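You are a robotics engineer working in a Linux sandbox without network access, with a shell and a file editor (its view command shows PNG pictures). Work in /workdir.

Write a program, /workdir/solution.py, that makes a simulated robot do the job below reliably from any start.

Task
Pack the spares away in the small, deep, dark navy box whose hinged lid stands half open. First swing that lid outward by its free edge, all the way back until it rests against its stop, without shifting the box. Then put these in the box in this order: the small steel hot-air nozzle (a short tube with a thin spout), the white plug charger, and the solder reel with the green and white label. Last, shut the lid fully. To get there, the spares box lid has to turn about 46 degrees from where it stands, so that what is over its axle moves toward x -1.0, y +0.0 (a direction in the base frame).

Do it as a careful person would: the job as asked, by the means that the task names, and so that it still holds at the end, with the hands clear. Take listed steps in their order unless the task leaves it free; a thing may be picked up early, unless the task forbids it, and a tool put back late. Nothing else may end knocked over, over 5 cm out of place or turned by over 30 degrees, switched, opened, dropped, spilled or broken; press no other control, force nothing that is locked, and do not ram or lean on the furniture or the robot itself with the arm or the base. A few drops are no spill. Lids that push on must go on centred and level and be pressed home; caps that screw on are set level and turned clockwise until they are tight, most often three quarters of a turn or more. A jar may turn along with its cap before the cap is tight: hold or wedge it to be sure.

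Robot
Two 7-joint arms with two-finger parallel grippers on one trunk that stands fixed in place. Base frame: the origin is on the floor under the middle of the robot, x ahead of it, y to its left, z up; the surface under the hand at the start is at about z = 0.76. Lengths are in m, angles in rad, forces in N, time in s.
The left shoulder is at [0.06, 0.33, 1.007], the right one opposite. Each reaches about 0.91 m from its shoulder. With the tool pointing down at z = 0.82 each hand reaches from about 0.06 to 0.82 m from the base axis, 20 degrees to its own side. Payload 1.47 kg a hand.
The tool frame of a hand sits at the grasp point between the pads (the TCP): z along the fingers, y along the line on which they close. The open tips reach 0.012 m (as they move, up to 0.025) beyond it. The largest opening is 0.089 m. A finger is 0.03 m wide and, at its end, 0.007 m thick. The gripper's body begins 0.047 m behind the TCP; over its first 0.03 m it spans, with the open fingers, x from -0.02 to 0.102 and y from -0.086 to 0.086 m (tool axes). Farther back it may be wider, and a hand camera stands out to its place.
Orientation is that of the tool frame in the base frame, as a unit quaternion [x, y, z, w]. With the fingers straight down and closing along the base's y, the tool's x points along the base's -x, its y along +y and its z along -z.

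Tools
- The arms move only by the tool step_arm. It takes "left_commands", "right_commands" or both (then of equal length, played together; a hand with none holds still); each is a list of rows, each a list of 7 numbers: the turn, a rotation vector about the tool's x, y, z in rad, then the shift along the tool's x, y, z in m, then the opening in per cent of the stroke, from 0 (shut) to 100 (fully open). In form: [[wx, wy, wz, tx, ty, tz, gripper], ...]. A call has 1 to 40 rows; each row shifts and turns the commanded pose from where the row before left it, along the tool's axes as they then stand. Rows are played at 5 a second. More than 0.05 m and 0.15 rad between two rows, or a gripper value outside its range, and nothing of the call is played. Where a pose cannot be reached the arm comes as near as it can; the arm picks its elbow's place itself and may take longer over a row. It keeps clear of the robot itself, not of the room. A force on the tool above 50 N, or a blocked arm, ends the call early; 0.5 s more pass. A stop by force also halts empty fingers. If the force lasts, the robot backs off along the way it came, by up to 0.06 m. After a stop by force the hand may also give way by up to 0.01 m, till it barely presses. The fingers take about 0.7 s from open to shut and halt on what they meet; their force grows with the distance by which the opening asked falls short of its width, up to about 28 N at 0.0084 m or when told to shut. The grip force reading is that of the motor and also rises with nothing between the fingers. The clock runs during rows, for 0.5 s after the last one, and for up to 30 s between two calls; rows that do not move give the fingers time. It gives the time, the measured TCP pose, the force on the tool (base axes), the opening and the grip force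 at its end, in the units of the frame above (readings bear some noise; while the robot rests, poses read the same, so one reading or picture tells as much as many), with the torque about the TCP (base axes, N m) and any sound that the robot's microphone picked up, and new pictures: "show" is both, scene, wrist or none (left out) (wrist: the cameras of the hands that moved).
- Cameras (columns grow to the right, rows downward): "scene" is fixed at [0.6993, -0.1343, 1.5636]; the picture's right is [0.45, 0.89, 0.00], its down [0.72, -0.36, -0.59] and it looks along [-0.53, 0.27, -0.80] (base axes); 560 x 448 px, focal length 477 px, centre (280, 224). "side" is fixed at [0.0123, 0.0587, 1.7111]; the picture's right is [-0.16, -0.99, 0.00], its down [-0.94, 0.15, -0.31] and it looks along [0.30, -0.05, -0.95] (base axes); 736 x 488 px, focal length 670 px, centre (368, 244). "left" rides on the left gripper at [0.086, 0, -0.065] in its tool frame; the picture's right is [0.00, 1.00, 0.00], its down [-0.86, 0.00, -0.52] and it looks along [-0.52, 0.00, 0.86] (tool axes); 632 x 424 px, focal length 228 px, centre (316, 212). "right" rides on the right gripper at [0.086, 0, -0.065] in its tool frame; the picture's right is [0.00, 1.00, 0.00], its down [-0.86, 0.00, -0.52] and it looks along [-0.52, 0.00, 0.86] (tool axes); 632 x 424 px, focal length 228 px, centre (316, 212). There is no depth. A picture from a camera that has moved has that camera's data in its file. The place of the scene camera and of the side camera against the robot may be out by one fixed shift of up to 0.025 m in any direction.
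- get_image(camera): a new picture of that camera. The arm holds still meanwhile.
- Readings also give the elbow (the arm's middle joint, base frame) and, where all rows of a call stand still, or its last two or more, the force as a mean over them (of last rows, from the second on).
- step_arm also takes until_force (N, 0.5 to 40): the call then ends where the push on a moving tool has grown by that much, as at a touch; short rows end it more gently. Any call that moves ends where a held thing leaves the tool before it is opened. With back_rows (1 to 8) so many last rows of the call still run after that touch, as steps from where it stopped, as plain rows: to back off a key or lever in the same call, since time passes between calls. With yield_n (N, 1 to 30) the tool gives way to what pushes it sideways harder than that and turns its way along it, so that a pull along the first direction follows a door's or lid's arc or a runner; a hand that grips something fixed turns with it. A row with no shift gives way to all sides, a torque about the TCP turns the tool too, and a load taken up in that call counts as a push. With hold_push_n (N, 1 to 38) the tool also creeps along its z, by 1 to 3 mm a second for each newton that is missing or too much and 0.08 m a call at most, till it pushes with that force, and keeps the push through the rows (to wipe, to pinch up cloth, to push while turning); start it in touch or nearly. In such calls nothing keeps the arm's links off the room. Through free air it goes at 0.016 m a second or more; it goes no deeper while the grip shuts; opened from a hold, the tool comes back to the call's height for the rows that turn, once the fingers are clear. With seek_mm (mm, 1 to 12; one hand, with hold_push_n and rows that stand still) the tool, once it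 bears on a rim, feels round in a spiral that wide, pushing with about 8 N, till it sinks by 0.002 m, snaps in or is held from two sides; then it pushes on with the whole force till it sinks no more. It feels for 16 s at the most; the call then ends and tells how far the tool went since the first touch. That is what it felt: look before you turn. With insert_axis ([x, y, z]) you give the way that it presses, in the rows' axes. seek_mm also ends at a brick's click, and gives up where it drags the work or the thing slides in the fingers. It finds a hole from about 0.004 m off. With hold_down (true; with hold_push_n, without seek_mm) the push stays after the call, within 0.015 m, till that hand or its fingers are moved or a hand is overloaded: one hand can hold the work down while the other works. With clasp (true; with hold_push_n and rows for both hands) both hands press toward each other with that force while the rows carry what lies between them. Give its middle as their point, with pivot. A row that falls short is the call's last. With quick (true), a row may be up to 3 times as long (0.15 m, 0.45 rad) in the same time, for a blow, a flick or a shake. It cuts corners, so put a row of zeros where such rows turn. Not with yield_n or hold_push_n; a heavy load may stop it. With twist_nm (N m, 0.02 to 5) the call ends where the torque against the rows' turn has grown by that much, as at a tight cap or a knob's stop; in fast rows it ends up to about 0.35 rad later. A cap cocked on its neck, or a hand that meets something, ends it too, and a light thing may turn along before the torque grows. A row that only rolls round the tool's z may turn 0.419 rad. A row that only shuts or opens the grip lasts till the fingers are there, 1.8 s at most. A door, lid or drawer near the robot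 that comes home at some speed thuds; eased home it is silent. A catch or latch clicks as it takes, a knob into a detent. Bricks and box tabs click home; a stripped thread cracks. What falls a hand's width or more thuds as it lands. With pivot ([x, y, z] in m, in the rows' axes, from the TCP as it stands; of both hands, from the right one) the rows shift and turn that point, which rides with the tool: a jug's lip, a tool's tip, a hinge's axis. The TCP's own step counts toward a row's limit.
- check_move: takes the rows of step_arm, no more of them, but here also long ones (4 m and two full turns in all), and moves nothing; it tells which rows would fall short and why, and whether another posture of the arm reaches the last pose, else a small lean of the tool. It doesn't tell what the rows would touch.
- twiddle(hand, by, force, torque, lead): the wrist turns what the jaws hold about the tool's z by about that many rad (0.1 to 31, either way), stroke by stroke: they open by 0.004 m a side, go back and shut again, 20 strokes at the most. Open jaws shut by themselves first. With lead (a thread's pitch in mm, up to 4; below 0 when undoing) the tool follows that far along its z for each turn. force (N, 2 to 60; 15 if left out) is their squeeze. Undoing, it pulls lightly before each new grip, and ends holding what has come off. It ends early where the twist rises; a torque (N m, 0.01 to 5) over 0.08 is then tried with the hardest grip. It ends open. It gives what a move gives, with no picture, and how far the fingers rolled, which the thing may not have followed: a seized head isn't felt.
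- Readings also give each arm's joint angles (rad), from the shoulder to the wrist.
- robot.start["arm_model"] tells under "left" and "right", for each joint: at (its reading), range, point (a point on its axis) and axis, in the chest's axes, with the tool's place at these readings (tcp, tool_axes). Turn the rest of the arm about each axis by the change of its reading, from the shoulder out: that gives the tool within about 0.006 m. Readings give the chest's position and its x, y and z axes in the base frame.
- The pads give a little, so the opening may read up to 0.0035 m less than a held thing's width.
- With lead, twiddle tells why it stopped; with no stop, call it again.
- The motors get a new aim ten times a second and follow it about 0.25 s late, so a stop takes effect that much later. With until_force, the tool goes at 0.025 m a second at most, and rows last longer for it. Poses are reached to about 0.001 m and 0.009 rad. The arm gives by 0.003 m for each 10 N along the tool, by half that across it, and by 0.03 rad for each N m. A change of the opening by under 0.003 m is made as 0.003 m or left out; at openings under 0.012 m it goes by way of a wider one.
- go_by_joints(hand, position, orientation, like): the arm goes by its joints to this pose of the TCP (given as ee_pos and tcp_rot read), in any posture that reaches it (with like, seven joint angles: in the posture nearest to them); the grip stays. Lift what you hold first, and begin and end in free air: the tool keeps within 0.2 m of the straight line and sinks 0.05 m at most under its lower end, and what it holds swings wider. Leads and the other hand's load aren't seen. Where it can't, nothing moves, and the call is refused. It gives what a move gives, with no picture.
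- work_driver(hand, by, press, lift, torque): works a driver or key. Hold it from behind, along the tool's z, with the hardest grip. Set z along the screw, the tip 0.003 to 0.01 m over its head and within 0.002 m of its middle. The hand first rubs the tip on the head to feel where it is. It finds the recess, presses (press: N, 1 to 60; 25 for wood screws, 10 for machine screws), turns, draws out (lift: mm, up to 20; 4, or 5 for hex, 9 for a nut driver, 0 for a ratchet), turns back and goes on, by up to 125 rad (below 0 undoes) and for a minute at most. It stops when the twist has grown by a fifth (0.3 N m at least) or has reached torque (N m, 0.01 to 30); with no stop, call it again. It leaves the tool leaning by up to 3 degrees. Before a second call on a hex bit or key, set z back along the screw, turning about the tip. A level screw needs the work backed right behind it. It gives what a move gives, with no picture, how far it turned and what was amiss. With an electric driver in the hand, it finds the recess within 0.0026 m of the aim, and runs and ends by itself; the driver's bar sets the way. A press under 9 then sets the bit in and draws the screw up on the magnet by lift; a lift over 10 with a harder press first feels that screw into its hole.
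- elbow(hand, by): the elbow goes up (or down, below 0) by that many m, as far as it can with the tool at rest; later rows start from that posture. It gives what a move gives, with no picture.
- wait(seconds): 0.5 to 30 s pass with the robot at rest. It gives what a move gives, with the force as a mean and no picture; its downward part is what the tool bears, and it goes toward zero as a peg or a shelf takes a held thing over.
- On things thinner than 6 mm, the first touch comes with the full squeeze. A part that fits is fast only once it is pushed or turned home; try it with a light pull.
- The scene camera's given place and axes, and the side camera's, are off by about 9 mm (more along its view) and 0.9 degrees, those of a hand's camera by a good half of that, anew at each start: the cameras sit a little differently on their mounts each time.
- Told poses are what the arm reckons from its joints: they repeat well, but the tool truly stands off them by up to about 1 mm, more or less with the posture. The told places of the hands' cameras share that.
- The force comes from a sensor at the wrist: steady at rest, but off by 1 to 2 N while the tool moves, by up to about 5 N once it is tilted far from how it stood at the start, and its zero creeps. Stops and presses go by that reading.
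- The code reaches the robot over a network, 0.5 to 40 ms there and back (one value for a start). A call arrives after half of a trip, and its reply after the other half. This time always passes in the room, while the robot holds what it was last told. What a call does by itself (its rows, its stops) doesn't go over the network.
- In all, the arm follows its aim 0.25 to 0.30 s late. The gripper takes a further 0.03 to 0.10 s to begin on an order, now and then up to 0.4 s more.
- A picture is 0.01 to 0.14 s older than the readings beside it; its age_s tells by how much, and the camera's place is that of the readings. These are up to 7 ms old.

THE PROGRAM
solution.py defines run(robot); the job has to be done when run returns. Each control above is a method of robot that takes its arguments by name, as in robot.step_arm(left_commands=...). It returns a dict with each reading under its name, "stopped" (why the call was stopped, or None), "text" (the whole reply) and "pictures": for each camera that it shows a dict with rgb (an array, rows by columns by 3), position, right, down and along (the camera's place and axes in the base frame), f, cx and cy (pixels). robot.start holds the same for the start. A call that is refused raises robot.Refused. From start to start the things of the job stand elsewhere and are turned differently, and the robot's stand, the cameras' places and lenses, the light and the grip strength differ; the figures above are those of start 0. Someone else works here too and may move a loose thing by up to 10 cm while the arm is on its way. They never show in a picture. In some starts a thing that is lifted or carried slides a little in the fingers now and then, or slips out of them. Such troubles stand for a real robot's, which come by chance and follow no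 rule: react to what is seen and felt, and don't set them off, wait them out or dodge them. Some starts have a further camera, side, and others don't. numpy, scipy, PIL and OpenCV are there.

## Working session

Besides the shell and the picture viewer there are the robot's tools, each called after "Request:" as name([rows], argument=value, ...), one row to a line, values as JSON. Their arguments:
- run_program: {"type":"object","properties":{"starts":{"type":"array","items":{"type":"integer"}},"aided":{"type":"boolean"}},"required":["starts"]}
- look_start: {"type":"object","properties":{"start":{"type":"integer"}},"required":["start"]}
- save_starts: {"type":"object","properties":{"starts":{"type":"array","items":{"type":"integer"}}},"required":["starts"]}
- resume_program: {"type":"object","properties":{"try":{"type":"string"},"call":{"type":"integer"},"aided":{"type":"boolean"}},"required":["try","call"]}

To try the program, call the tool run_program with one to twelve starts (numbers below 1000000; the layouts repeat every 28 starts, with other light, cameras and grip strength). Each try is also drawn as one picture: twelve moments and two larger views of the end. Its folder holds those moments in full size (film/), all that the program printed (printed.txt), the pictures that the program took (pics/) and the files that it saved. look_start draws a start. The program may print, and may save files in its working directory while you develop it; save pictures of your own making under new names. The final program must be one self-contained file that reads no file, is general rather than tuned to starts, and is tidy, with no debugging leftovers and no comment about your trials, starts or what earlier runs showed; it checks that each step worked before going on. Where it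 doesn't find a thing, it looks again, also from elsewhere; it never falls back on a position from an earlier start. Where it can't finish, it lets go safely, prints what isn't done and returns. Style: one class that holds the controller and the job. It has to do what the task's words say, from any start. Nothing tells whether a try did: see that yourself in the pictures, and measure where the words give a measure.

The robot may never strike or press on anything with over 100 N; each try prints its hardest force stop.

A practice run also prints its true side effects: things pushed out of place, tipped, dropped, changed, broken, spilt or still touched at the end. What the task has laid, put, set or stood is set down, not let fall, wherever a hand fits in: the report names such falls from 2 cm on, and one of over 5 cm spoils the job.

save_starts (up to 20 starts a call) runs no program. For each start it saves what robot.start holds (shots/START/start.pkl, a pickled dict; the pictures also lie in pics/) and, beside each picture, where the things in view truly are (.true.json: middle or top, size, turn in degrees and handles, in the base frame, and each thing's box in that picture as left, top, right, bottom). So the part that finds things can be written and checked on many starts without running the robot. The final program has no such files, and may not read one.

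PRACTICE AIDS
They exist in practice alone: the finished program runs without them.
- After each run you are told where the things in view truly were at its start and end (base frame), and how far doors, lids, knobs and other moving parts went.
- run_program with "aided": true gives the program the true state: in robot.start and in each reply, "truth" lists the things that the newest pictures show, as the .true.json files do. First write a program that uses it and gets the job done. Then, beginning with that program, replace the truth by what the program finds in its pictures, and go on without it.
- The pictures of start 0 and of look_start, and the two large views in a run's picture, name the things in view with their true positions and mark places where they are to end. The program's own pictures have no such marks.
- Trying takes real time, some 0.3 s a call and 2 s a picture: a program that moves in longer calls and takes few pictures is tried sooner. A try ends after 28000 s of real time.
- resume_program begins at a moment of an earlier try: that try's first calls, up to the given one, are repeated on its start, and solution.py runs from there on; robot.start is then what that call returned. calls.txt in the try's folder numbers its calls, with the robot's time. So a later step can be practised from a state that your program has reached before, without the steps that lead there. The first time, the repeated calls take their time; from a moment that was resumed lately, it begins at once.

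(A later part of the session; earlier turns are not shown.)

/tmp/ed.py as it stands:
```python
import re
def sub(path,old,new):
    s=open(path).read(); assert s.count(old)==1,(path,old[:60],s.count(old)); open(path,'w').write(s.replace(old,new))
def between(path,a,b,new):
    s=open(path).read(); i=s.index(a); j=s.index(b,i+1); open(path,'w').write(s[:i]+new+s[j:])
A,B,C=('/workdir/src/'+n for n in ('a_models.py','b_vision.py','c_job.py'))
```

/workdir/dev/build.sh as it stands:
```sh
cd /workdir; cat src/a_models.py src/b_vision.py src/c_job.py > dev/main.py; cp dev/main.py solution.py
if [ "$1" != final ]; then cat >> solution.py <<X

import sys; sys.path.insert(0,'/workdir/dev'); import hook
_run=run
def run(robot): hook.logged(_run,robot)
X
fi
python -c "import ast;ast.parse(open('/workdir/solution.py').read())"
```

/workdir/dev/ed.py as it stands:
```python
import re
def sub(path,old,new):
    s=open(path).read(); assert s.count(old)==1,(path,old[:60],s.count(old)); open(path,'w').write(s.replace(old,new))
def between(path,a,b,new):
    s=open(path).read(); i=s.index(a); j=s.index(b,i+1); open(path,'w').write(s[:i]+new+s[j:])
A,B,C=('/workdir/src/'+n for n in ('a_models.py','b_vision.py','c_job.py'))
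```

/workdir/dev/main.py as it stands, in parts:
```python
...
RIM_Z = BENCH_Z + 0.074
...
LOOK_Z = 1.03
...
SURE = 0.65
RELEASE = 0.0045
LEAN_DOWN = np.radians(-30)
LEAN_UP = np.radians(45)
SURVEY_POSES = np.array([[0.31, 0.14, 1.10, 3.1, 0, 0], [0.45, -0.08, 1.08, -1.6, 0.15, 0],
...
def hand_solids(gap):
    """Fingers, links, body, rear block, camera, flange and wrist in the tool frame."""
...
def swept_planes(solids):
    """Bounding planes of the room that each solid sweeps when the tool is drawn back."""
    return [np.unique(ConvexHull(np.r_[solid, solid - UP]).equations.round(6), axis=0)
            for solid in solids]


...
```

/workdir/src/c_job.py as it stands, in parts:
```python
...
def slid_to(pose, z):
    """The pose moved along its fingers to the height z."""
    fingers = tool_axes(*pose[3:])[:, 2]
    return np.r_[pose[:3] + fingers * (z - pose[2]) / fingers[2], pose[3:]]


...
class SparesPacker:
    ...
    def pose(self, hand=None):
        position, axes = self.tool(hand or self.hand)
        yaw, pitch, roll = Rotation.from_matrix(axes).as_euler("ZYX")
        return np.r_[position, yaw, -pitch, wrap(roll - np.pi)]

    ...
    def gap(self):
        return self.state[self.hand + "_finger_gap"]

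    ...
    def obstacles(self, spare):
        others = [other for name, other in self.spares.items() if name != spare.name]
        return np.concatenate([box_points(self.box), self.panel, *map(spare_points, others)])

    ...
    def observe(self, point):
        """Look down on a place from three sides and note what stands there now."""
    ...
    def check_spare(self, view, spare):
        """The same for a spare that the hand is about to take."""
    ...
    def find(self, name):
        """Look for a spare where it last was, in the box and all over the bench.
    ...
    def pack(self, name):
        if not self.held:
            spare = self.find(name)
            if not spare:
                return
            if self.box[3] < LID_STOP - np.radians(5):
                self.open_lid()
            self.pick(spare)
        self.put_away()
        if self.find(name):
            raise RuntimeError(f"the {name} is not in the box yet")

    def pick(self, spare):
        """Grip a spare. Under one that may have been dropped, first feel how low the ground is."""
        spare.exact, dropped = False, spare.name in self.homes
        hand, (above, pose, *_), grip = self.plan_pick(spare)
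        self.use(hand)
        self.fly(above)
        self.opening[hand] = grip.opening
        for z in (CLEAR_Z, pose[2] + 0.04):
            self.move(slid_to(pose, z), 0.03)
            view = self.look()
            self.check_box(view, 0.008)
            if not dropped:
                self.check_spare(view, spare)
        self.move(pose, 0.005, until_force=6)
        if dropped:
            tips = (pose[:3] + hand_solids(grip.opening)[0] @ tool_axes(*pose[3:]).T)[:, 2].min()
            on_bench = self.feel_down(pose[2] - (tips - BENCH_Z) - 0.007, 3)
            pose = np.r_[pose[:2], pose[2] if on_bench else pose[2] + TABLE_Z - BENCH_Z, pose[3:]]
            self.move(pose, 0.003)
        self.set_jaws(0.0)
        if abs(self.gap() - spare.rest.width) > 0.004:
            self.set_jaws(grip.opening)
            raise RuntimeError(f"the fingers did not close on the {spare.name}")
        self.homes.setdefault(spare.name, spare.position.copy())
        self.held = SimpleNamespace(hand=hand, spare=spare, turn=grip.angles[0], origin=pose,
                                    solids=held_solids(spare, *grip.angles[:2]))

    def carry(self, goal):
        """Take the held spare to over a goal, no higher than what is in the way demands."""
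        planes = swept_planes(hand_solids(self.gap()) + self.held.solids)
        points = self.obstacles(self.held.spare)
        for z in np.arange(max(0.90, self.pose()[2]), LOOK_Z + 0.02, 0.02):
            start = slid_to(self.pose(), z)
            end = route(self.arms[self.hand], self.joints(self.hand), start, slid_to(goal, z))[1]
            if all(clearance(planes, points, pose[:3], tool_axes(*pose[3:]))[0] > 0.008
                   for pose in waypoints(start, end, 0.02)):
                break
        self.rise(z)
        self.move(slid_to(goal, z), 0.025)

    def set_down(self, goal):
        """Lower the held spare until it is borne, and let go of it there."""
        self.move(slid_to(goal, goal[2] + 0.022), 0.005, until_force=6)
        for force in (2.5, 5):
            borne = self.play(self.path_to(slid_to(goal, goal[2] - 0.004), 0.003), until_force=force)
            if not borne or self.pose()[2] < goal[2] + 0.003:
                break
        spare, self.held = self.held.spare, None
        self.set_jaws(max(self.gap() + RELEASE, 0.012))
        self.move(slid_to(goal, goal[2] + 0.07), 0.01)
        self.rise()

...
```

```bash
cd /workdir; cat > /tmp/e14.py <<'E'
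import sys; sys.path.insert(0,'/workdir/dev')
from ed import *
sub(A,'''RELEASE = 0.0045
''','''RELEASE = 0.0045
SLIDE = 0.018
''')
sub(C,'''        planes = swept_planes(hand_solids(self.gap()) + self.held.solids)
        points = self.obstacles(self.held.spare)
        for z in np.arange(max(0.90, self.pose()[2]), LOOK_Z + 0.02, 0.02):
''','''        slid = [solid + [0, 0, SLIDE] for solid in self.held.solids]
        planes, points = swept_planes(hand_solids(self.gap()) + slid), self.obstacles(self.held.spare)
        for z in np.arange(max(RIM_Z + 0.01, self.pose()[2]), LOOK_Z + 0.02, 0.01):
''')
sub(C,'''slid_to(goal, goal[2] + 0.022), 0.005''','''slid_to(goal, goal[2] + SLIDE + 0.004), 0.005''')
sub(C,'''            if not dropped:
                self.check_spare(view, spare)''','''            if not spare.rest.fallen:
                self.check_spare(view, spare)''')
sub(C,'''        if not self.held:
            spare = self.find(name)''','''        if not self.held:
            if name in self.homes:
                self.observe(self.box)  # a mishap with this spare may have jolted the lid
            spare = self.find(name)''')
E
python /tmp/e14.py; sh dev/build.sh; grep -n "def pack" -A18 src/c_job.py
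```

```text
618:    def pack(self, name):
619-        if not self.held:
620-            if name in self.homes:
621-                self.observe(self.box)  # a mishap with this spare may have jolted the lid
622-            spare = self.find(name)
623-            if not spare:
624-                return
625-            if self.box[3] < LID_STOP - np.radians(5):
626-                self.open_lid()
627-            self.pick(spare)
628-        self.put_away()
629-        if self.find(name):
630-            raise RuntimeError(f"the {name} is not in the box yet")
631-
632-    def pick(self, spare):
633-        """Grip a spare. Under one that may have been dropped, first feel how low the ground is."""
634-        spare.exact, dropped = False, spare.name in self.homes
635-        hand, (above, pose, *_), grip = self.plan_pick(spare)
636-        self.use(hand)
```

Request:
run_program(starts=[37,42,46,48,49,50,51,52,53,54,55,56], aided=true)

```text
start 37: the program ran to its end; ended at 403 s after 238 calls; force stops 0; side effects: none; picture: runs/029_start37/film.png
truly, at the start (base frame, m): spares box lid middle [0.4, -0.04, 0.877], turned to 53.8 degrees (shut 0.0, open 100.0); spare hot-air nozzle middle [0.251, -0.073, 0.777], turned -165.0 degrees; navy spares box middle [0.398, -0.018, 0.797], turned -174.0 degrees; plug charger middle [0.287, 0.208, 0.772], turned 140.0 degrees; solder reel middle [0.459, -0.115, 0.772], turned 9.0 degrees; soldering station plug middle [0.54, -0.242, 0.91], turned 0.0 degrees; soldering station cord middle [0.521, -0.279, 0.795]; orange keypad flex middle [0.536, 0.159, 0.753], turned 162.0 degrees; opened phone housing middle [0.54, 0.18, 0.753], turned 170.0 degrees; soldering station middle [0.516, -0.405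, 0.802], turned 90.0 degrees
truly, at the end (base frame, m): spares box lid middle [0.4, -0.016, 0.838], turned to -0.0 degrees (shut 0.0, open 100.0); spare hot-air nozzle middle [0.435, 0.001, 0.781], turned 171.0 degrees; navy spares box middle [0.4, -0.017, 0.797], turned -174.0 degrees; plug charger middle [0.393, -0.026, 0.776], turned -124.0 degrees; solder reel middle [0.4, -0.016, 0.8], turned 6.0 degrees; soldering station middle [0.516, -0.405, 0.802], turned 90.0 degrees; soldering station plug middle [0.54, -0.242, 0.91], turned 0.0 degrees; brass wool tip cleaner middle [0.5, -0.505, 0.778], turned 90.0 degrees; soldering station cord middle [0.521, -0.279, 0.795]; soldering iron cord middle [0.567, -0.629, 0.769]
truly, parts that move: spares box lid turns from 0 (shut) to 100 (open) degrees: 53.8 at the start, -0 to 100 on the way, -0 at the end; tool case lid turns from 0 (shut) to 105 (open) degrees: -0 at the start, -0 to -0 on the way, -0 at the end; iron power switch turns from -12 (shut) to 12 (open) degrees: -12 at the start, -12 to -12 on the way, -12 at the end; side cutters arm turns from 0 (shut) to 26 (open) degrees: -0 at the start, -0 to -0 on the way, -0 at the end; iron temperature knob turns from 0 (shut) to 270 (open) degrees: 0 at the start, 0 to 0 on the way, 0 at the end
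Setback (pack the reel): the reel seemed to have moved
Setback (pack the reel): the reel slipped out of the fingers

start 42: the program ran to its end; ended at 372 s after 208 calls; force stops 0; side effects: none; picture: runs/029_start42/film.png
truly, at the start (base frame, m): spares box lid middle [0.466, -0.089, 0.877], turned to 53.8 degrees (shut 0.0, open 100.0); spare hot-air nozzle middle [0.383, 0.148, 0.777], turned -113.0 degrees; navy spares box middle [0.462, -0.067, 0.797], turned -170.0 degrees; plug charger middle [0.558, 0.083, 0.772], turned -81.0 degrees; solder reel middle [0.402, -0.172, 0.772], turned -119.0 degrees; soldering station plug middle [0.64, -0.292, 0.91], turned 0.0 degrees; orange keypad flex middle [0.636, 0.109, 0.753], turned 162.0 degrees; opened phone housing middle [0.64, 0.13, 0.753], turned 170.0 degrees; soldering station cord middle [0.621, -0.329, 0.795]
truly, at the end (base frame, m): spares box lid middle [0.463, -0.066, 0.838], turned to -0.0 degrees (shut 0.0, open 100.0); spare hot-air nozzle middle [0.425, -0.06, 0.781], turned 52.0 degrees; navy spares box middle [0.463, -0.067, 0.797], turned -170.0 degrees; plug charger middle [0.474, -0.074, 0.776], turned -39.0 degrees; solder reel middle [0.462, -0.065, 0.8], turned -110.0 degrees; soldering station plug middle [0.64, -0.292, 0.91], turned 0.0 degrees; soldering station middle [0.616, -0.455, 0.802], turned 90.0 degrees
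truly, parts that move: spares box lid turns from 0 (shut) to 100 (open) degrees: 53.8 at the start, -0 to 100 on the way, -0 at the end; tool case lid turns from 0 (shut) to 105 (open) degrees: -0 at the start, -0 to -0 on the way, -0 at the end
Setback (pack the nozzle): the nozzle slipped out of the fingers
Setback (pack the reel): the reel slipped out of the fingers

start 46: the program ran to its end; ended at 253 s after 145 calls; force stops 0; side effects: none; picture: runs/029_start46/film.png
truly, at the start (base frame, m): spares box lid middle [0.395, -0.015, 0.877], turned to 53.8 degrees (shut 0.0, open 100.0); spare hot-air nozzle middle [0.498, 0.006, 0.777], turned -155.0 degrees; navy spares box middle [0.38, 0.002, 0.797], turned -137.0 degrees; plug charger middle [0.268, 0.214, 0.772], turned -167.0 degrees; solder reel middle [0.484, -0.197, 0.772], turned -62.0 degrees; soldering station plug middle [0.59, -0.242, 0.91], turned 0.0 degrees; soldering station cord middle [0.571, -0.279, 0.795]
truly, at the end (base frame, m): spares box lid middle [0.381, 0.004, 0.838], turned to -0.0 degrees (shut 0.0, open 100.0); spare hot-air nozzle middle [0.395, 0.036, 0.781], turned 112.0 degrees; navy spares box middle [0.381, 0.003, 0.797], turned -138.0 degrees; plug charger middle [0.381, -0.01, 0.776], turned -88.0 degrees; solder reel middle [0.38, 0.003, 0.8], turned -78.0 degrees; soldering station middle [0.566, -0.405, 0.802], turned 90.0 degrees; soldering station cord middle [0.571, -0.279, 0.795]
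truly, parts that move: spares box lid turns from 0 (shut) to 100 (open) degrees: 53.8 at the start, -0 to 100 on the way, -0 at the end; tool case lid turns from 0 (shut) to 105 (open) degrees: -0 at the start, -0 to -0 on the way, -0 at the end; iron power switch turns from -12 (shut) to 12 (open) degrees: -12 at the start, -12 to -12 on the way, -12 at the end; syringe plunger slides from 0 (shut) to 45 (open) mm: 0 at the start, 0 to 0 on the way, 0 at the end

start 48: the program ran to its end; ended at 250 s after 147 calls; force stops 0; side effects: none; picture: runs/029_start48/film.png
truly, at the start (base frame, m): spares box lid middle [0.443, -0.086, 0.877], turned to 53.8 degrees (shut 0.0, open 100.0); spare hot-air nozzle middle [0.464, 0.129, 0.777], turned -24.0 degrees; navy spares box middle [0.445, -0.064, 0.797], turned 176.0 degrees; plug charger middle [0.265, 0.109, 0.772], turned -142.0 degrees; solder reel middle [0.275, -0.141, 0.772], turned -172.0 degrees; soldering station plug middle [0.59, -0.292, 0.91], turned 0.0 degrees; soldering station cord middle [0.571, -0.329, 0.795]; orange keypad flex middle [0.586, 0.109, 0.753], turned 162.0 degrees; opened phone housing middle [0.59, 0.13, 0.753], turned 170.0 degrees; iron power switch middle [0.626, -0.419, 0.812], turned to -12.0 degrees (shut -12.0, open 12.0); soldering station middle [0.566, -0.455, 0.802], turned 90.0 degrees; black hard rubber block middle [0.69, -0.375, 0.764], turned 102.0 degrees
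truly, at the end (base frame, m): spares box lid middle [0.446, -0.063, 0.838], turned to -0.0 degrees (shut 0.0, open 100.0); spare hot-air nozzle middle [0.413, -0.046, 0.781], turned -32.0 degrees; navy spares box middle [0.446, -0.063, 0.797], turned 175.0 degrees; plug charger middle [0.456, -0.072, 0.776], turned -55.0 degrees; solder reel middle [0.449, -0.063, 0.8], turned 176.0 degrees; soldering station plug middle [0.59, -0.292, 0.91], turned 0.0 degrees; soldering station middle [0.566, -0.455, 0.802], turned 90.0 degrees; brass wool tip cleaner middle [0.55, -0.555, 0.778], turned 90.0 degrees; iron power switch middle [0.626, -0.419, 0.812], turned to -12.0 degrees (shut -12.0, open 12.0); soldering station cord middle [0.571, -0.329, 0.795]
truly, parts that move: spares box lid turns from 0 (shut) to 100 (open) degrees: 53.8 at the start, -0 to 100 on the way, -0 at the end; iron power switch turns from -12 (shut) to 12 (open) degrees: -12 at the start, -12 to -12 on the way, -12 at the end; tool case lid turns from 0 (shut) to 105 (open) degrees: -0 at the start, -0 to -0 on the way, -0 at the end

start 49: the program ran to its end; ended at 324 s after 182 calls; force stops 0; side effects: none; picture: runs/029_start49/film.png
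truly, at the start (base frame, m): spares box lid middle [0.428, 0.042, 0.877], turned to 53.8 degrees (shut 0.0, open 100.0); spare hot-air nozzle middle [0.47, 0.154, 0.777], turned -50.0 degrees; navy spares box middle [0.448, 0.053, 0.797], turned 120.0 degrees; plug charger middle [0.29, -0.12, 0.772], turned 68.0 degrees; solder reel middle [0.453, -0.195, 0.772], turned 94.0 degrees; soldering station plug middle [0.59, -0.292, 0.91], turned 0.0 degrees; soldering station cord middle [0.571, -0.329, 0.795]
truly, at the end (base frame, m): spares box lid middle [0.449, 0.052, 0.838], turned to -0.0 degrees (shut 0.0, open 100.0); spare hot-air nozzle middle [0.477, 0.03, 0.781], turned 130.0 degrees; navy spares box middle [0.448, 0.051, 0.797], turned 120.0 degrees; plug charger middle [0.436, 0.055, 0.776], turned 170.0 degrees; solder reel middle [0.448, 0.054, 0.8], turned 83.0 degrees; soldering station plug middle [0.59, -0.292, 0.91], turned 0.0 degrees; soldering station middle [0.566, -0.455, 0.802], turned 90.0 degrees; brass wool tip cleaner middle [0.55, -0.555, 0.778], turned 90.0 degrees; iron power switch middle [0.626, -0.419, 0.812], turned to -12.0 degrees (shut -12.0, open 12.0); soldering station cord middle [0.571, -0.329, 0.795]; iron temperature knob middle [0.628, -0.479, 0.792], turned to 0.0 degrees (shut 0.0, open 270.0)
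truly, parts that move: spares box lid turns from 0 (shut) to 100 (open) degrees: 53.8 at the start, -0 to 100 on the way, -0 at the end; iron power switch turns from -12 (shut) to 12 (open) degrees: -12 at the start, -12 to -12 on the way, -12 at the end; iron temperature knob turns from 0 (shut) to 270 (open) degrees: 0 at the start, 0 to 0 on the way, 0 at the end; tool case lid turns from 0 (shut) to 105 (open) degrees: -0 at the start, -0 to -0 on the way, -0 at the end
Setback (pack the nozzle): the nozzle slipped out of the fingers

start 50: the program ran to its end; ended at 247 s after 144 calls; force stops 0; side effects: none; picture: runs/029_start50/film.png
truly, at the start (base frame, m): spares box lid middle [0.518, 0.018, 0.877], turned to 53.8 degrees (shut 0.0, open 100.0); spare hot-air nozzle middle [0.436, 0.103, 0.777], turned -112.0 degrees; navy spares box middle [0.506, -0.001, 0.797], turned -32.0 degrees; plug charger middle [0.438, 0.158, 0.772], turned -164.0 degrees; solder reel middle [0.306, 0.08, 0.772], turned -34.0 degrees; soldering station plug middle [0.64, -0.192, 0.91], turned 0.0 degrees; soldering station cord middle [0.621, -0.229, 0.795]
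truly, at the end (base frame, m): spares box lid middle [0.507, -0.002, 0.838], turned to -0.0 degrees (shut 0.0, open 100.0); spare hot-air nozzle middle [0.533, -0.032, 0.781], turned -67.0 degrees; navy spares box middle [0.508, -0.001, 0.797], turned -32.0 degrees; plug charger middle [0.505, 0.012, 0.776], turned 98.0 degrees; solder reel middle [0.508, 0.001, 0.8], turned -21.0 degrees; soldering station middle [0.616, -0.355, 0.802], turned 90.0 degrees
truly, parts that move: spares box lid turns from 0 (shut) to 100 (open) degrees: 53.8 at the start, -0 to 100 on the way, -0 at the end; tool case lid turns from 0 (shut) to 105 (open) degrees: -0 at the start, -0 to -0 on the way, -0 at the end; iron power switch turns from -12 (shut) to 12 (open) degrees: -12 at the start, -12 to -12 on the way, -12 at the end; iron temperature knob turns from 0 (shut) to 270 (open) degrees: 0 at the start, 0 to 0 on the way, 0 at the end

start 51: the program ran to its end; ended at 307 s after 174 calls; force stops 0; side effects: none; picture: runs/029_start51/film.png
truly, at the start (base frame, m): spares box lid middle [0.234, 0.031, 0.877], turned to 53.8 degrees (shut 0.0, open 100.0); spare hot-air nozzle middle [0.441, 0.145, 0.777], turned 53.0 degrees; navy spares box middle [0.234, 0.008, 0.797], turned 1.0 degrees; plug charger middle [0.388, 0.201, 0.772], turned -17.0 degrees; solder reel middle [0.44, -0.04, 0.772], turned 161.0 degrees; soldering station plug middle [0.54, -0.192, 0.91], turned 0.0 degrees; soldering station cord middle [0.521, -0.229, 0.795]; orange keypad flex middle [0.536, 0.209, 0.753], turned 162.0 degrees; opened phone housing middle [0.54, 0.23, 0.753], turned 170.0 degrees; soldering station middle [0.516, -0.355, 0.802], turned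 90.0 degrees
truly, at the end (base frame, m): spares box lid middle [0.235, 0.011, 0.838], turned to -0.0 degrees (shut 0.0, open 100.0); spare hot-air nozzle middle [0.272, -0.002, 0.781], turned -173.0 degrees; navy spares box middle [0.235, 0.012, 0.797], turned 1.0 degrees; plug charger middle [0.226, 0.022, 0.776], turned 131.0 degrees; solder reel middle [0.234, 0.012, 0.8], turned -168.0 degrees; soldering station middle [0.516, -0.355, 0.802], turned 90.0 degrees; brass wool tip cleaner middle [0.5, -0.455, 0.778], turned 90.0 degrees; soldering iron middle [0.478, -0.689, 0.793], turned 90.0 degrees; soldering iron cord middle [0.567, -0.579, 0.769]; soldering iron rest middle [0.478, -0.7, 0.781], turned 90.0 degrees; soldering station cord middle [0.521, -0.229, 0.795]
truly, parts that move: spares box lid turns from 0 (shut) to 100 (open) degrees: 53.8 at the start, -0 to 99.9 on the way, -0 at the end; tool case lid turns from 0 (shut) to 105 (open) degrees: -0 at the start, -0 to -0 on the way, -0 at the end; side cutters arm turns from 0 (shut) to 26 (open) degrees: -0 at the start, -0 to -0 on the way, -0 at the end; syringe plunger slides from 0 (shut) to 45 (open) mm: 0 at the start, 0 to 0 on the way, 0 at the end; iron power switch turns from -12 (shut) to 12 (open) degrees: -12 at the start, -12 to -12 on the way, -12 at the end; iron temperature knob turns from 0 (shut) to 270 (open) degrees: 0 at the start, 0 to 0 on the way, 0 at the end
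Setback (pack the charger): the box seemed to have moved

start 52: the program ran to its end; ended at 260 s after 149 calls; force stops 0; side effects: none; picture: runs/029_start52/film.png
truly, at the start (base frame, m): spares box lid middle [0.45, 0.051, 0.877], turned to 53.8 degrees (shut 0.0, open 100.0); spare hot-air nozzle middle [0.542, 0.164, 0.777], turned -137.0 degrees; navy spares box middle [0.473, 0.049, 0.797], turned 86.0 degrees; plug charger middle [0.326, 0.14, 0.772], turned 95.0 degrees; solder reel middle [0.369, -0.2, 0.772], turned 6.0 degrees; soldering station plug middle [0.64, -0.292, 0.91], turned 0.0 degrees
truly, at the end (base frame, m): spares box lid middle [0.475, 0.05, 0.838], turned to -0.0 degrees (shut 0.0, open 100.0); spare hot-air nozzle middle [0.491, 0.085, 0.781], turned -141.0 degrees; navy spares box middle [0.474, 0.05, 0.797], turned 86.0 degrees; plug charger middle [0.465, 0.041, 0.776], turned -144.0 degrees; solder reel middle [0.473, 0.048, 0.8], turned 32.0 degrees; soldering station plug middle [0.64, -0.292, 0.91], turned 0.0 degrees; soldering station middle [0.616, -0.455, 0.802], turned 90.0 degrees; brass wool tip cleaner middle [0.6, -0.555, 0.778], turned 90.0 degrees
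truly, parts that move: spares box lid turns from 0 (shut) to 100 (open) degrees: 53.8 at the start, -0 to 100 on the way, -0 at the end; tool case lid turns from 0 (shut) to 105 (open) degrees: -0 at the start, -0 to -0 on the way, -0 at the end; iron power switch turns from -12 (shut) to 12 (open) degrees: -12 at the start, -12 to -12 on the way, -12 at the end; iron temperature knob turns from 0 (shut) to 270 (open) degrees: 0 at the start, 0 to 0 on the way, 0 at the end

start 53: the program ran to its end; ended at 482 s after 272 calls; force stops 0; side effects: none; picture: runs/029_start53/film.png
truly, at the start (base frame, m): spares box lid middle [0.406, -0.02, 0.877], turned to 53.8 degrees (shut 0.0, open 100.0); spare hot-air nozzle middle [0.436, 0.195, 0.777], turned -6.0 degrees; navy spares box middle [0.417, -0.04, 0.797], turned 29.0 degrees; plug charger middle [0.501, 0.146, 0.772], turned -96.0 degrees; solder reel middle [0.496, -0.15, 0.772], turned -168.0 degrees; soldering station plug middle [0.64, -0.242, 0.91], turned 0.0 degrees; orange keypad flex middle [0.636, 0.159, 0.753], turned 162.0 degrees; opened phone housing middle [0.64, 0.18, 0.753], turned 170.0 degrees; soldering station cord middle [0.621, -0.279, 0.795]
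truly, at the end (base frame, m): spares box lid middle [0.418, -0.039, 0.838], turned to -0.0 degrees (shut 0.0, open 100.0); spare hot-air nozzle middle [0.454, -0.035, 0.781], turned -78.0 degrees; navy spares box middle [0.418, -0.039, 0.797], turned 29.0 degrees; plug charger middle [0.404, -0.034, 0.776], turned 159.0 degrees; solder reel middle [0.416, -0.04, 0.8], turned -152.0 degrees; soldering station middle [0.616, -0.405, 0.802], turned 90.0 degrees; soldering station plug middle [0.64, -0.242, 0.91], turned 0.0 degrees; brass wool tip cleaner middle [0.6, -0.505, 0.778], turned 90.0 degrees
truly, parts that move: spares box lid turns from 0 (shut) to 100 (open) degrees: 53.8 at the start, -0 to 100 on the way, -0 at the end; iron power switch turns from -12 (shut) to 12 (open) degrees: -12 at the start, -12 to -12 on the way, -12 at the end; tool case lid turns from 0 (shut) to 105 (open) degrees: -0 at the start, -0 to -0 on the way, -0 at the end; iron temperature knob turns from 0 (shut) to 270 (open) degrees: 0 at the start, 0 to 0 on the way, 0 at the end; side cutters arm turns from 0 (shut) to 26 (open) degrees: -0 at the start, -0 to -0 on the way, -0 at the end
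Setback (pack the nozzle): the nozzle slipped out of the fingers
Setback (pack the nozzle): the nozzle is not in the box yet
Setback (pack the reel): the reel seemed to have moved

start 54: the program ran to its end; ended at 247 s after 147 calls; force stops 0; side effects: none; picture: runs/029_start54/film.png
truly, at the start (base frame, m): spares box lid middle [0.436, -0.085, 0.877], turned to 53.8 degrees (shut 0.0, open 100.0); spare hot-air nozzle middle [0.456, 0.068, 0.777], turned 18.0 degrees; navy spares box middle [0.445, -0.064, 0.797], turned 157.0 degrees; plug charger middle [0.396, 0.059, 0.772], turned -111.0 degrees; solder reel middle [0.256, 0.011, 0.772], turned -143.0 degrees; soldering station plug middle [0.59, -0.242, 0.91], turned 0.0 degrees; orange keypad flex middle [0.586, 0.159, 0.753], turned 162.0 degrees; opened phone housing middle [0.59, 0.18, 0.753], turned 170.0 degrees; soldering station cord middle [0.571, -0.279, 0.795]
truly, at the end (base frame, m): spares box lid middle [0.447, -0.062, 0.838], turned to -0.0 degrees (shut 0.0, open 100.0); spare hot-air nozzle middle [0.482, -0.064, 0.781], turned -170.0 degrees; navy spares box middle [0.447, -0.063, 0.797], turned 157.0 degrees; plug charger middle [0.435, -0.068, 0.776], turned -153.0 degrees; solder reel middle [0.444, -0.062, 0.8], turned -175.0 degrees; soldering station middle [0.566, -0.405, 0.802], turned 90.0 degrees; soldering station plug middle [0.59, -0.242, 0.91], turned 0.0 degrees; brass wool tip cleaner middle [0.55, -0.505, 0.778], turned 90.0 degrees; soldering station cord middle [0.571, -0.279, 0.795]
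truly, parts that move: spares box lid turns from 0 (shut) to 100 (open) degrees: 53.8 at the start, -0 to 100 on the way, -0 at the end; tool case lid turns from 0 (shut) to 105 (open) degrees: -0 at the start, -0 to -0 on the way, -0 at the end; side cutters arm turns from 0 (shut) to 26 (open) degrees: -0 at the start, -0 to -0 on the way, -0 at the end; iron power switch turns from -12 (shut) to 12 (open) degrees: -12 at the start, -12 to -12 on the way, -12 at the end

start 55: the program ran to its end; ended at 263 s after 151 calls; force stops 0; side effects: none; picture: runs/029_start55/film.png
truly, at the start (base frame, m): spares box lid middle [0.484, -0.098, 0.877], turned to 53.8 degrees (shut 0.0, open 100.0); spare hot-air nozzle middle [0.298, -0.042, 0.777], turned -164.0 degrees; navy spares box middle [0.477, -0.12, 0.797], turned -17.0 degrees; plug charger middle [0.409, -0.019, 0.772], turned -176.0 degrees; solder reel middle [0.302, -0.232, 0.772], turned -18.0 degrees; soldering station plug middle [0.64, -0.292, 0.91], turned 0.0 degrees; soldering station middle [0.616, -0.455, 0.802], turned 90.0 degrees; soldering station cord middle [0.621, -0.329, 0.795]; brass wool tip cleaner middle [0.6, -0.555, 0.778], turned 90.0 degrees
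truly, at the end (base frame, m): spares box lid middle [0.48, -0.119, 0.838], turned to -0.0 degrees (shut 0.0, open 100.0); spare hot-air nozzle middle [0.512, -0.141, 0.781], turned 165.0 degrees; navy spares box middle [0.48, -0.118, 0.797], turned -17.0 degrees; plug charger middle [0.477, -0.124, 0.776], turned -70.0 degrees; solder reel middle [0.475, -0.116, 0.8], turned 5.0 degrees; soldering station plug middle [0.64, -0.292, 0.91], turned 0.0 degrees; soldering station middle [0.616, -0.455, 0.802], turned 90.0 degrees
truly, parts that move: spares box lid turns from 0 (shut) to 100 (open) degrees: 53.8 at the start, -0 to 100 on the way, -0 at the end; tool case lid turns from 0 (shut) to 105 (open) degrees: -0 at the start, -0 to -0 on the way, -0 at the end; iron power switch turns from -12 (shut) to 12 (open) degrees: -12 at the start, -12 to -12 on the way, -12 at the end; side cutters arm turns from 0 (shut) to 26 (open) degrees: -0 at the start, -0 to -0 on the way, -0 at the end

start 56: the program ran to its end; ended at 320 s after 189 calls; force stops 0; side effects: none; picture: runs/029_start56/film.png
truly, at the start (base frame, m): spares box lid middle [0.316, 0.06, 0.877], turned to 53.8 degrees (shut 0.0, open 100.0); spare hot-air nozzle middle [0.286, 0.167, 0.777], turned -42.0 degrees; navy spares box middle [0.339, 0.061, 0.797], turned 93.0 degrees; plug charger middle [0.214, 0.018, 0.772], turned 109.0 degrees; solder reel middle [0.404, -0.162, 0.772], turned 137.0 degrees; soldering station plug middle [0.54, -0.242, 0.91], turned 0.0 degrees; soldering station cord middle [0.521, -0.279, 0.795]
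truly, at the end (base frame, m): spares box lid middle [0.341, 0.06, 0.838], turned to -0.0 degrees (shut 0.0, open 100.0); spare hot-air nozzle middle [0.356, 0.026, 0.781], turned -87.0 degrees; navy spares box middle [0.34, 0.06, 0.797], turned 92.0 degrees; plug charger middle [0.33, 0.069, 0.776], turned 142.0 degrees; solder reel middle [0.341, 0.063, 0.8], turned -156.0 degrees; soldering station middle [0.516, -0.405, 0.802], turned 90.0 degrees; soldering station plug middle [0.54, -0.242, 0.91], turned 0.0 degrees; brass wool tip cleaner middle [0.5, -0.505, 0.778], turned 90.0 degrees; soldering station cord middle [0.521, -0.279, 0.795]; plywood offcut middle [0.591, -0.548, 0.763], turned 100.0 degrees; soldering iron cord middle [0.567, -0.629, 0.769]
truly, parts that move: spares box lid turns from 0 (shut) to 100 (open) degrees: 53.8 at the start, -0 to 100 on the way, -0 at the end; tool case lid turns from 0 (shut) to 105 (open) degrees: -0 at the start, -0 to -0 on the way, -0 at the end; iron power switch turns from -12 (shut) to 12 (open) degrees: -12 at the start, -12 to -12 on the way, -12 at the end; side cutters arm turns from 0 (shut) to 26 (open) degrees: -0 at the start, -0 to -0 on the way, -0 at the end; iron temperature knob turns from 0 (shut) to 270 (open) degrees: 0 at the start, 0 to 0 on the way, 0 at the end
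Setback (pack the reel): the reel slipped out of the fingers
```

```bash
cd /workdir; cp -r src bak/src_029; python dev/rep.py 029 | sed -E 's/stopped in row ([0-9]+) \((left|right) hand\): the held thing left the tool; the commanded pose is now the measured one/LEFT r\1/g; s/\(pack the [a-z]+\): //g' | cut -c1-420; for d in runs/029_*; do grep -E "carry/move" $d/trace.txt | sed -E 's/.*n([0-9]+) \[[^,]*, [^,]*, ([0-9.]*)\].*/\2/' | awk '{printf "%.2f ",$1}'; echo -n "| "; done; echo; grep -B9 "box seemed" runs/029_start51/trace.txt | grep -v -E "wait|PIC" | cut -c1-120;  for s in 028_start40 028_start47 029_start51; do grep -B12 "box seemed" runs/$s/trace.txt | grep PIC | head -1 | cut -c1-50; done
```

```text
029_start37 reel moved 53@100 [the reel seemed to have moved] {129 heard: thud} {129 pack/put_away/carry/rise LEFT r10} [the reel slipped out of the fingers] {160 pack/put_away/carry/rise LEFT r6} [the reel slipped out of the fingers]
029_start42 {47 heard: thud} {47 pack/put_away/carry/move LEFT r5} [the nozzle slipped out of the fingers] {134 pack/put_away/carry/rise LEFT r6} [the reel slipped out of the fingers] reel tilt 10@168 reel tilt 0@176
029_start46 nozzle tilt 10@49 nozzle tilt 0@57
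029_start48 
029_start49 {47 pack/put_away/carry/rise LEFT r5} [the nozzle slipped out of the fingers]
029_start50 
029_start51 [the box seemed to have moved]
029_start52 
029_start53 {47 pack/put_away/carry/rise LEFT r6} [the nozzle slipped out of the fingers] nozzle tilt 111@51 nozzle tilt 36@81 nozzle tilt 0@89 [the nozzle is not in the box yet] {116 pack/put_away/carry/rise LEFT r6} [the nozzle slipped out of the fingers] reel moved 71@200 [the reel seemed to have moved]
029_start54 
029_start55 charger tilt 13@77 charger tilt 0@86
029_start56 charger tilt 11@86 charger tilt 0@95 {112 pack/put_away/carry/rise LEFT r5} [the reel slipped out of the fingers]
0.91 0.90 0.99 | 0.91 0.91 0.90 0.99 | 0.97 0.90 0.99 | 0.91 0.90 0.96 | 0.91 1.00 0.96 | 0.91 0.99 0.89 | 0.91 1.00 0.89 | 0.91 1.00 0.90 | 0.84 0.91 0.99 0.89 | 0.91 0.90 0.89 | 0.91 1.00 0.89 | 0.91 1.00 0.89 | 
71 t127.7 pack/pick/check_box/observe/fly right n0 [0.2342, 0.0084, 1.0301] gap 0.0601 F[0.3, -0.1, 0.1] q[1.0, -0.3, 0.
74 t131.7 pack/pick/check_box/observe/fly right n0 [0.2339, 0.0089, 1.03] gap 0.0601 F[0.3, -0.5, 0.0] q[1.1, -0.3, -0.0
77 t135.7 pack/pick/check_box/observe/fly right n0 [0.2342, 0.0088, 1.0301] gap 0.0601 F[0.0, -0.1, -0.5] q[1.1, -0.3, 0
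# Setback (pack the charger): the box seemed to have moved
94 PIC pack/pick/look [(' box lid', [0.538, 0.079,
71 PIC pack/pick/look [(' box lid', [0.383, 0.054,
69 PIC pack/pick/look [(' box lid', [0.233, 0.07, 
```

```bash
cd /workdir; for d in runs/029_*; do grep "shut_lid" $d/trace.txt | grep -o "heard[^']*" | tr '\n' ' '; echo -n "| "; done; echo; python dev/rep.py -v 029 | grep -o -E "^029_start[0-9]+|BOX[0-9]+@[0-9]+[a-z_+]*|F[0-9]+:[-0-9.]+\*?" | tr '\n' ' ' | sed 's/029_/\n/g'; echo; grep shut_lid runs/029_start51/trace.txt | grep -v -E "PIC|wait|observe" | sed -E 's/ q\[.*el[0-9.]+//' | cut -c1-130
```

```text
heard: click | heard: click | heard: click | heard: click | heard: click | heard: click | heard: click | heard: click | heard: click | heard: click | heard: click | heard: click | 

start37 F10:4.6 F3:5.0 F20:1.0* F3:1.4 
start42 F10:1.4* F3:1.2 
start46 F10:2.9* F3:0.7 
start48 F10:4.8 F3:5.1 F20:1.0* F3:1.1 
start49 F10:4.9 F3:5.3 F20:1.3* F3:1.2 
start50 BOX1@30open_lid+stroke F10:1.6* F3:-0.2 
start51 F10:4.8 F3:5.3 F20:1.0* F3:1.1 
start52 F10:4.7 F3:5.2 F20:1.2* F3:1.1 
start53 F10:3.3* F3:0.8 
start54 BOX1@30open_lid+stroke F10:5.2 F3:5.5 F20:1.6* F3:1.5 
start55 F10:4.8 F3:5.2 F20:1.1* F3:0.9 
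start56 F10:2.9* F3:0.8 
145 t256.7 shut_lid/stroke/fly right n0 [0.2335, 0.11, 1.0309] gap 0.0511 F[0.7, -0.1, 0.1] 
146 t257.9 shut_lid/stroke/set_jaws right n1 [0.2334, 0.11, 1.0309] gap 0.0000 F[0.8, -0.2, 0.0] 
149 t260.7 shut_lid/stroke/move right n6 [0.2334, 0.1103, 0.9522] gap 0.0000 F[0.1, 0.2, -0.2] 
150 t267.2 shut_lid/stroke right n30 [0.2369, -0.0163, 0.8839] gap 0.0000 F[0.3, 0.1, 0.3] 
161 t285.7 shut_lid/stroke/fly right n0 [0.2354, -0.0186, 1.0303] gap 0.0000 F[0.4, -0.2, -0.2] 
162 t286.4 shut_lid/stroke/set_jaws right n1 [0.2355, -0.0185, 1.0303] gap 0.0000 F[0.3, -0.3, -0.1] 
165 t290.1 shut_lid/stroke/move right n10 [0.2343, -0.0205, 0.8848] gap 0.0000 F[0.3, -0.9, 0.1] 
166 t292.4 shut_lid/feel_down right n16 [0.2347, -0.0189, 0.8691] gap 0.0000 F[1.2, 0.7, 2.6] stopped in row 9 (right hand): the f
167 t293.4 shut_lid/move right n2 [0.2338, -0.0204, 0.8735] gap 0.0000 F[0.7, 0.0, 0.2] 
168 t294.7 shut_lid/feel_down right n5 [0.2344, -0.0195, 0.8696] gap 0.0000 F[0.5, -0.2, 1.1] stopped in row 4 (right hand): the f
169 t295.6 shut_lid/move right n2 [0.2342, -0.0201, 0.8742] gap 0.0000 F[0.2, -0.2, -0.4] 
170 t297.7 shut_lid/feel_down right n12 [0.234, -0.0196, 0.8653] gap 0.0000 F[0.3, -1.0, 2.0] stopped in row 8 (right hand): the f
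171 t298.7 shut_lid/move right n2 [0.2341, -0.0198, 0.8742] gap 0.0000 F[0.7, -0.4, 0.1] 
172 t300.3 shut_lid/feel_down right n5 [0.2337, -0.0201, 0.8654] gap 0.0000 F[0.5, -0.2, 0.8] stopped in row 5 (right hand): the f
173 t303.0 shut_lid/rise right n7 [0.2342, -0.0196, 1.0293] gap 0.0000 F[0.6, 0.0, 0.0] 
```

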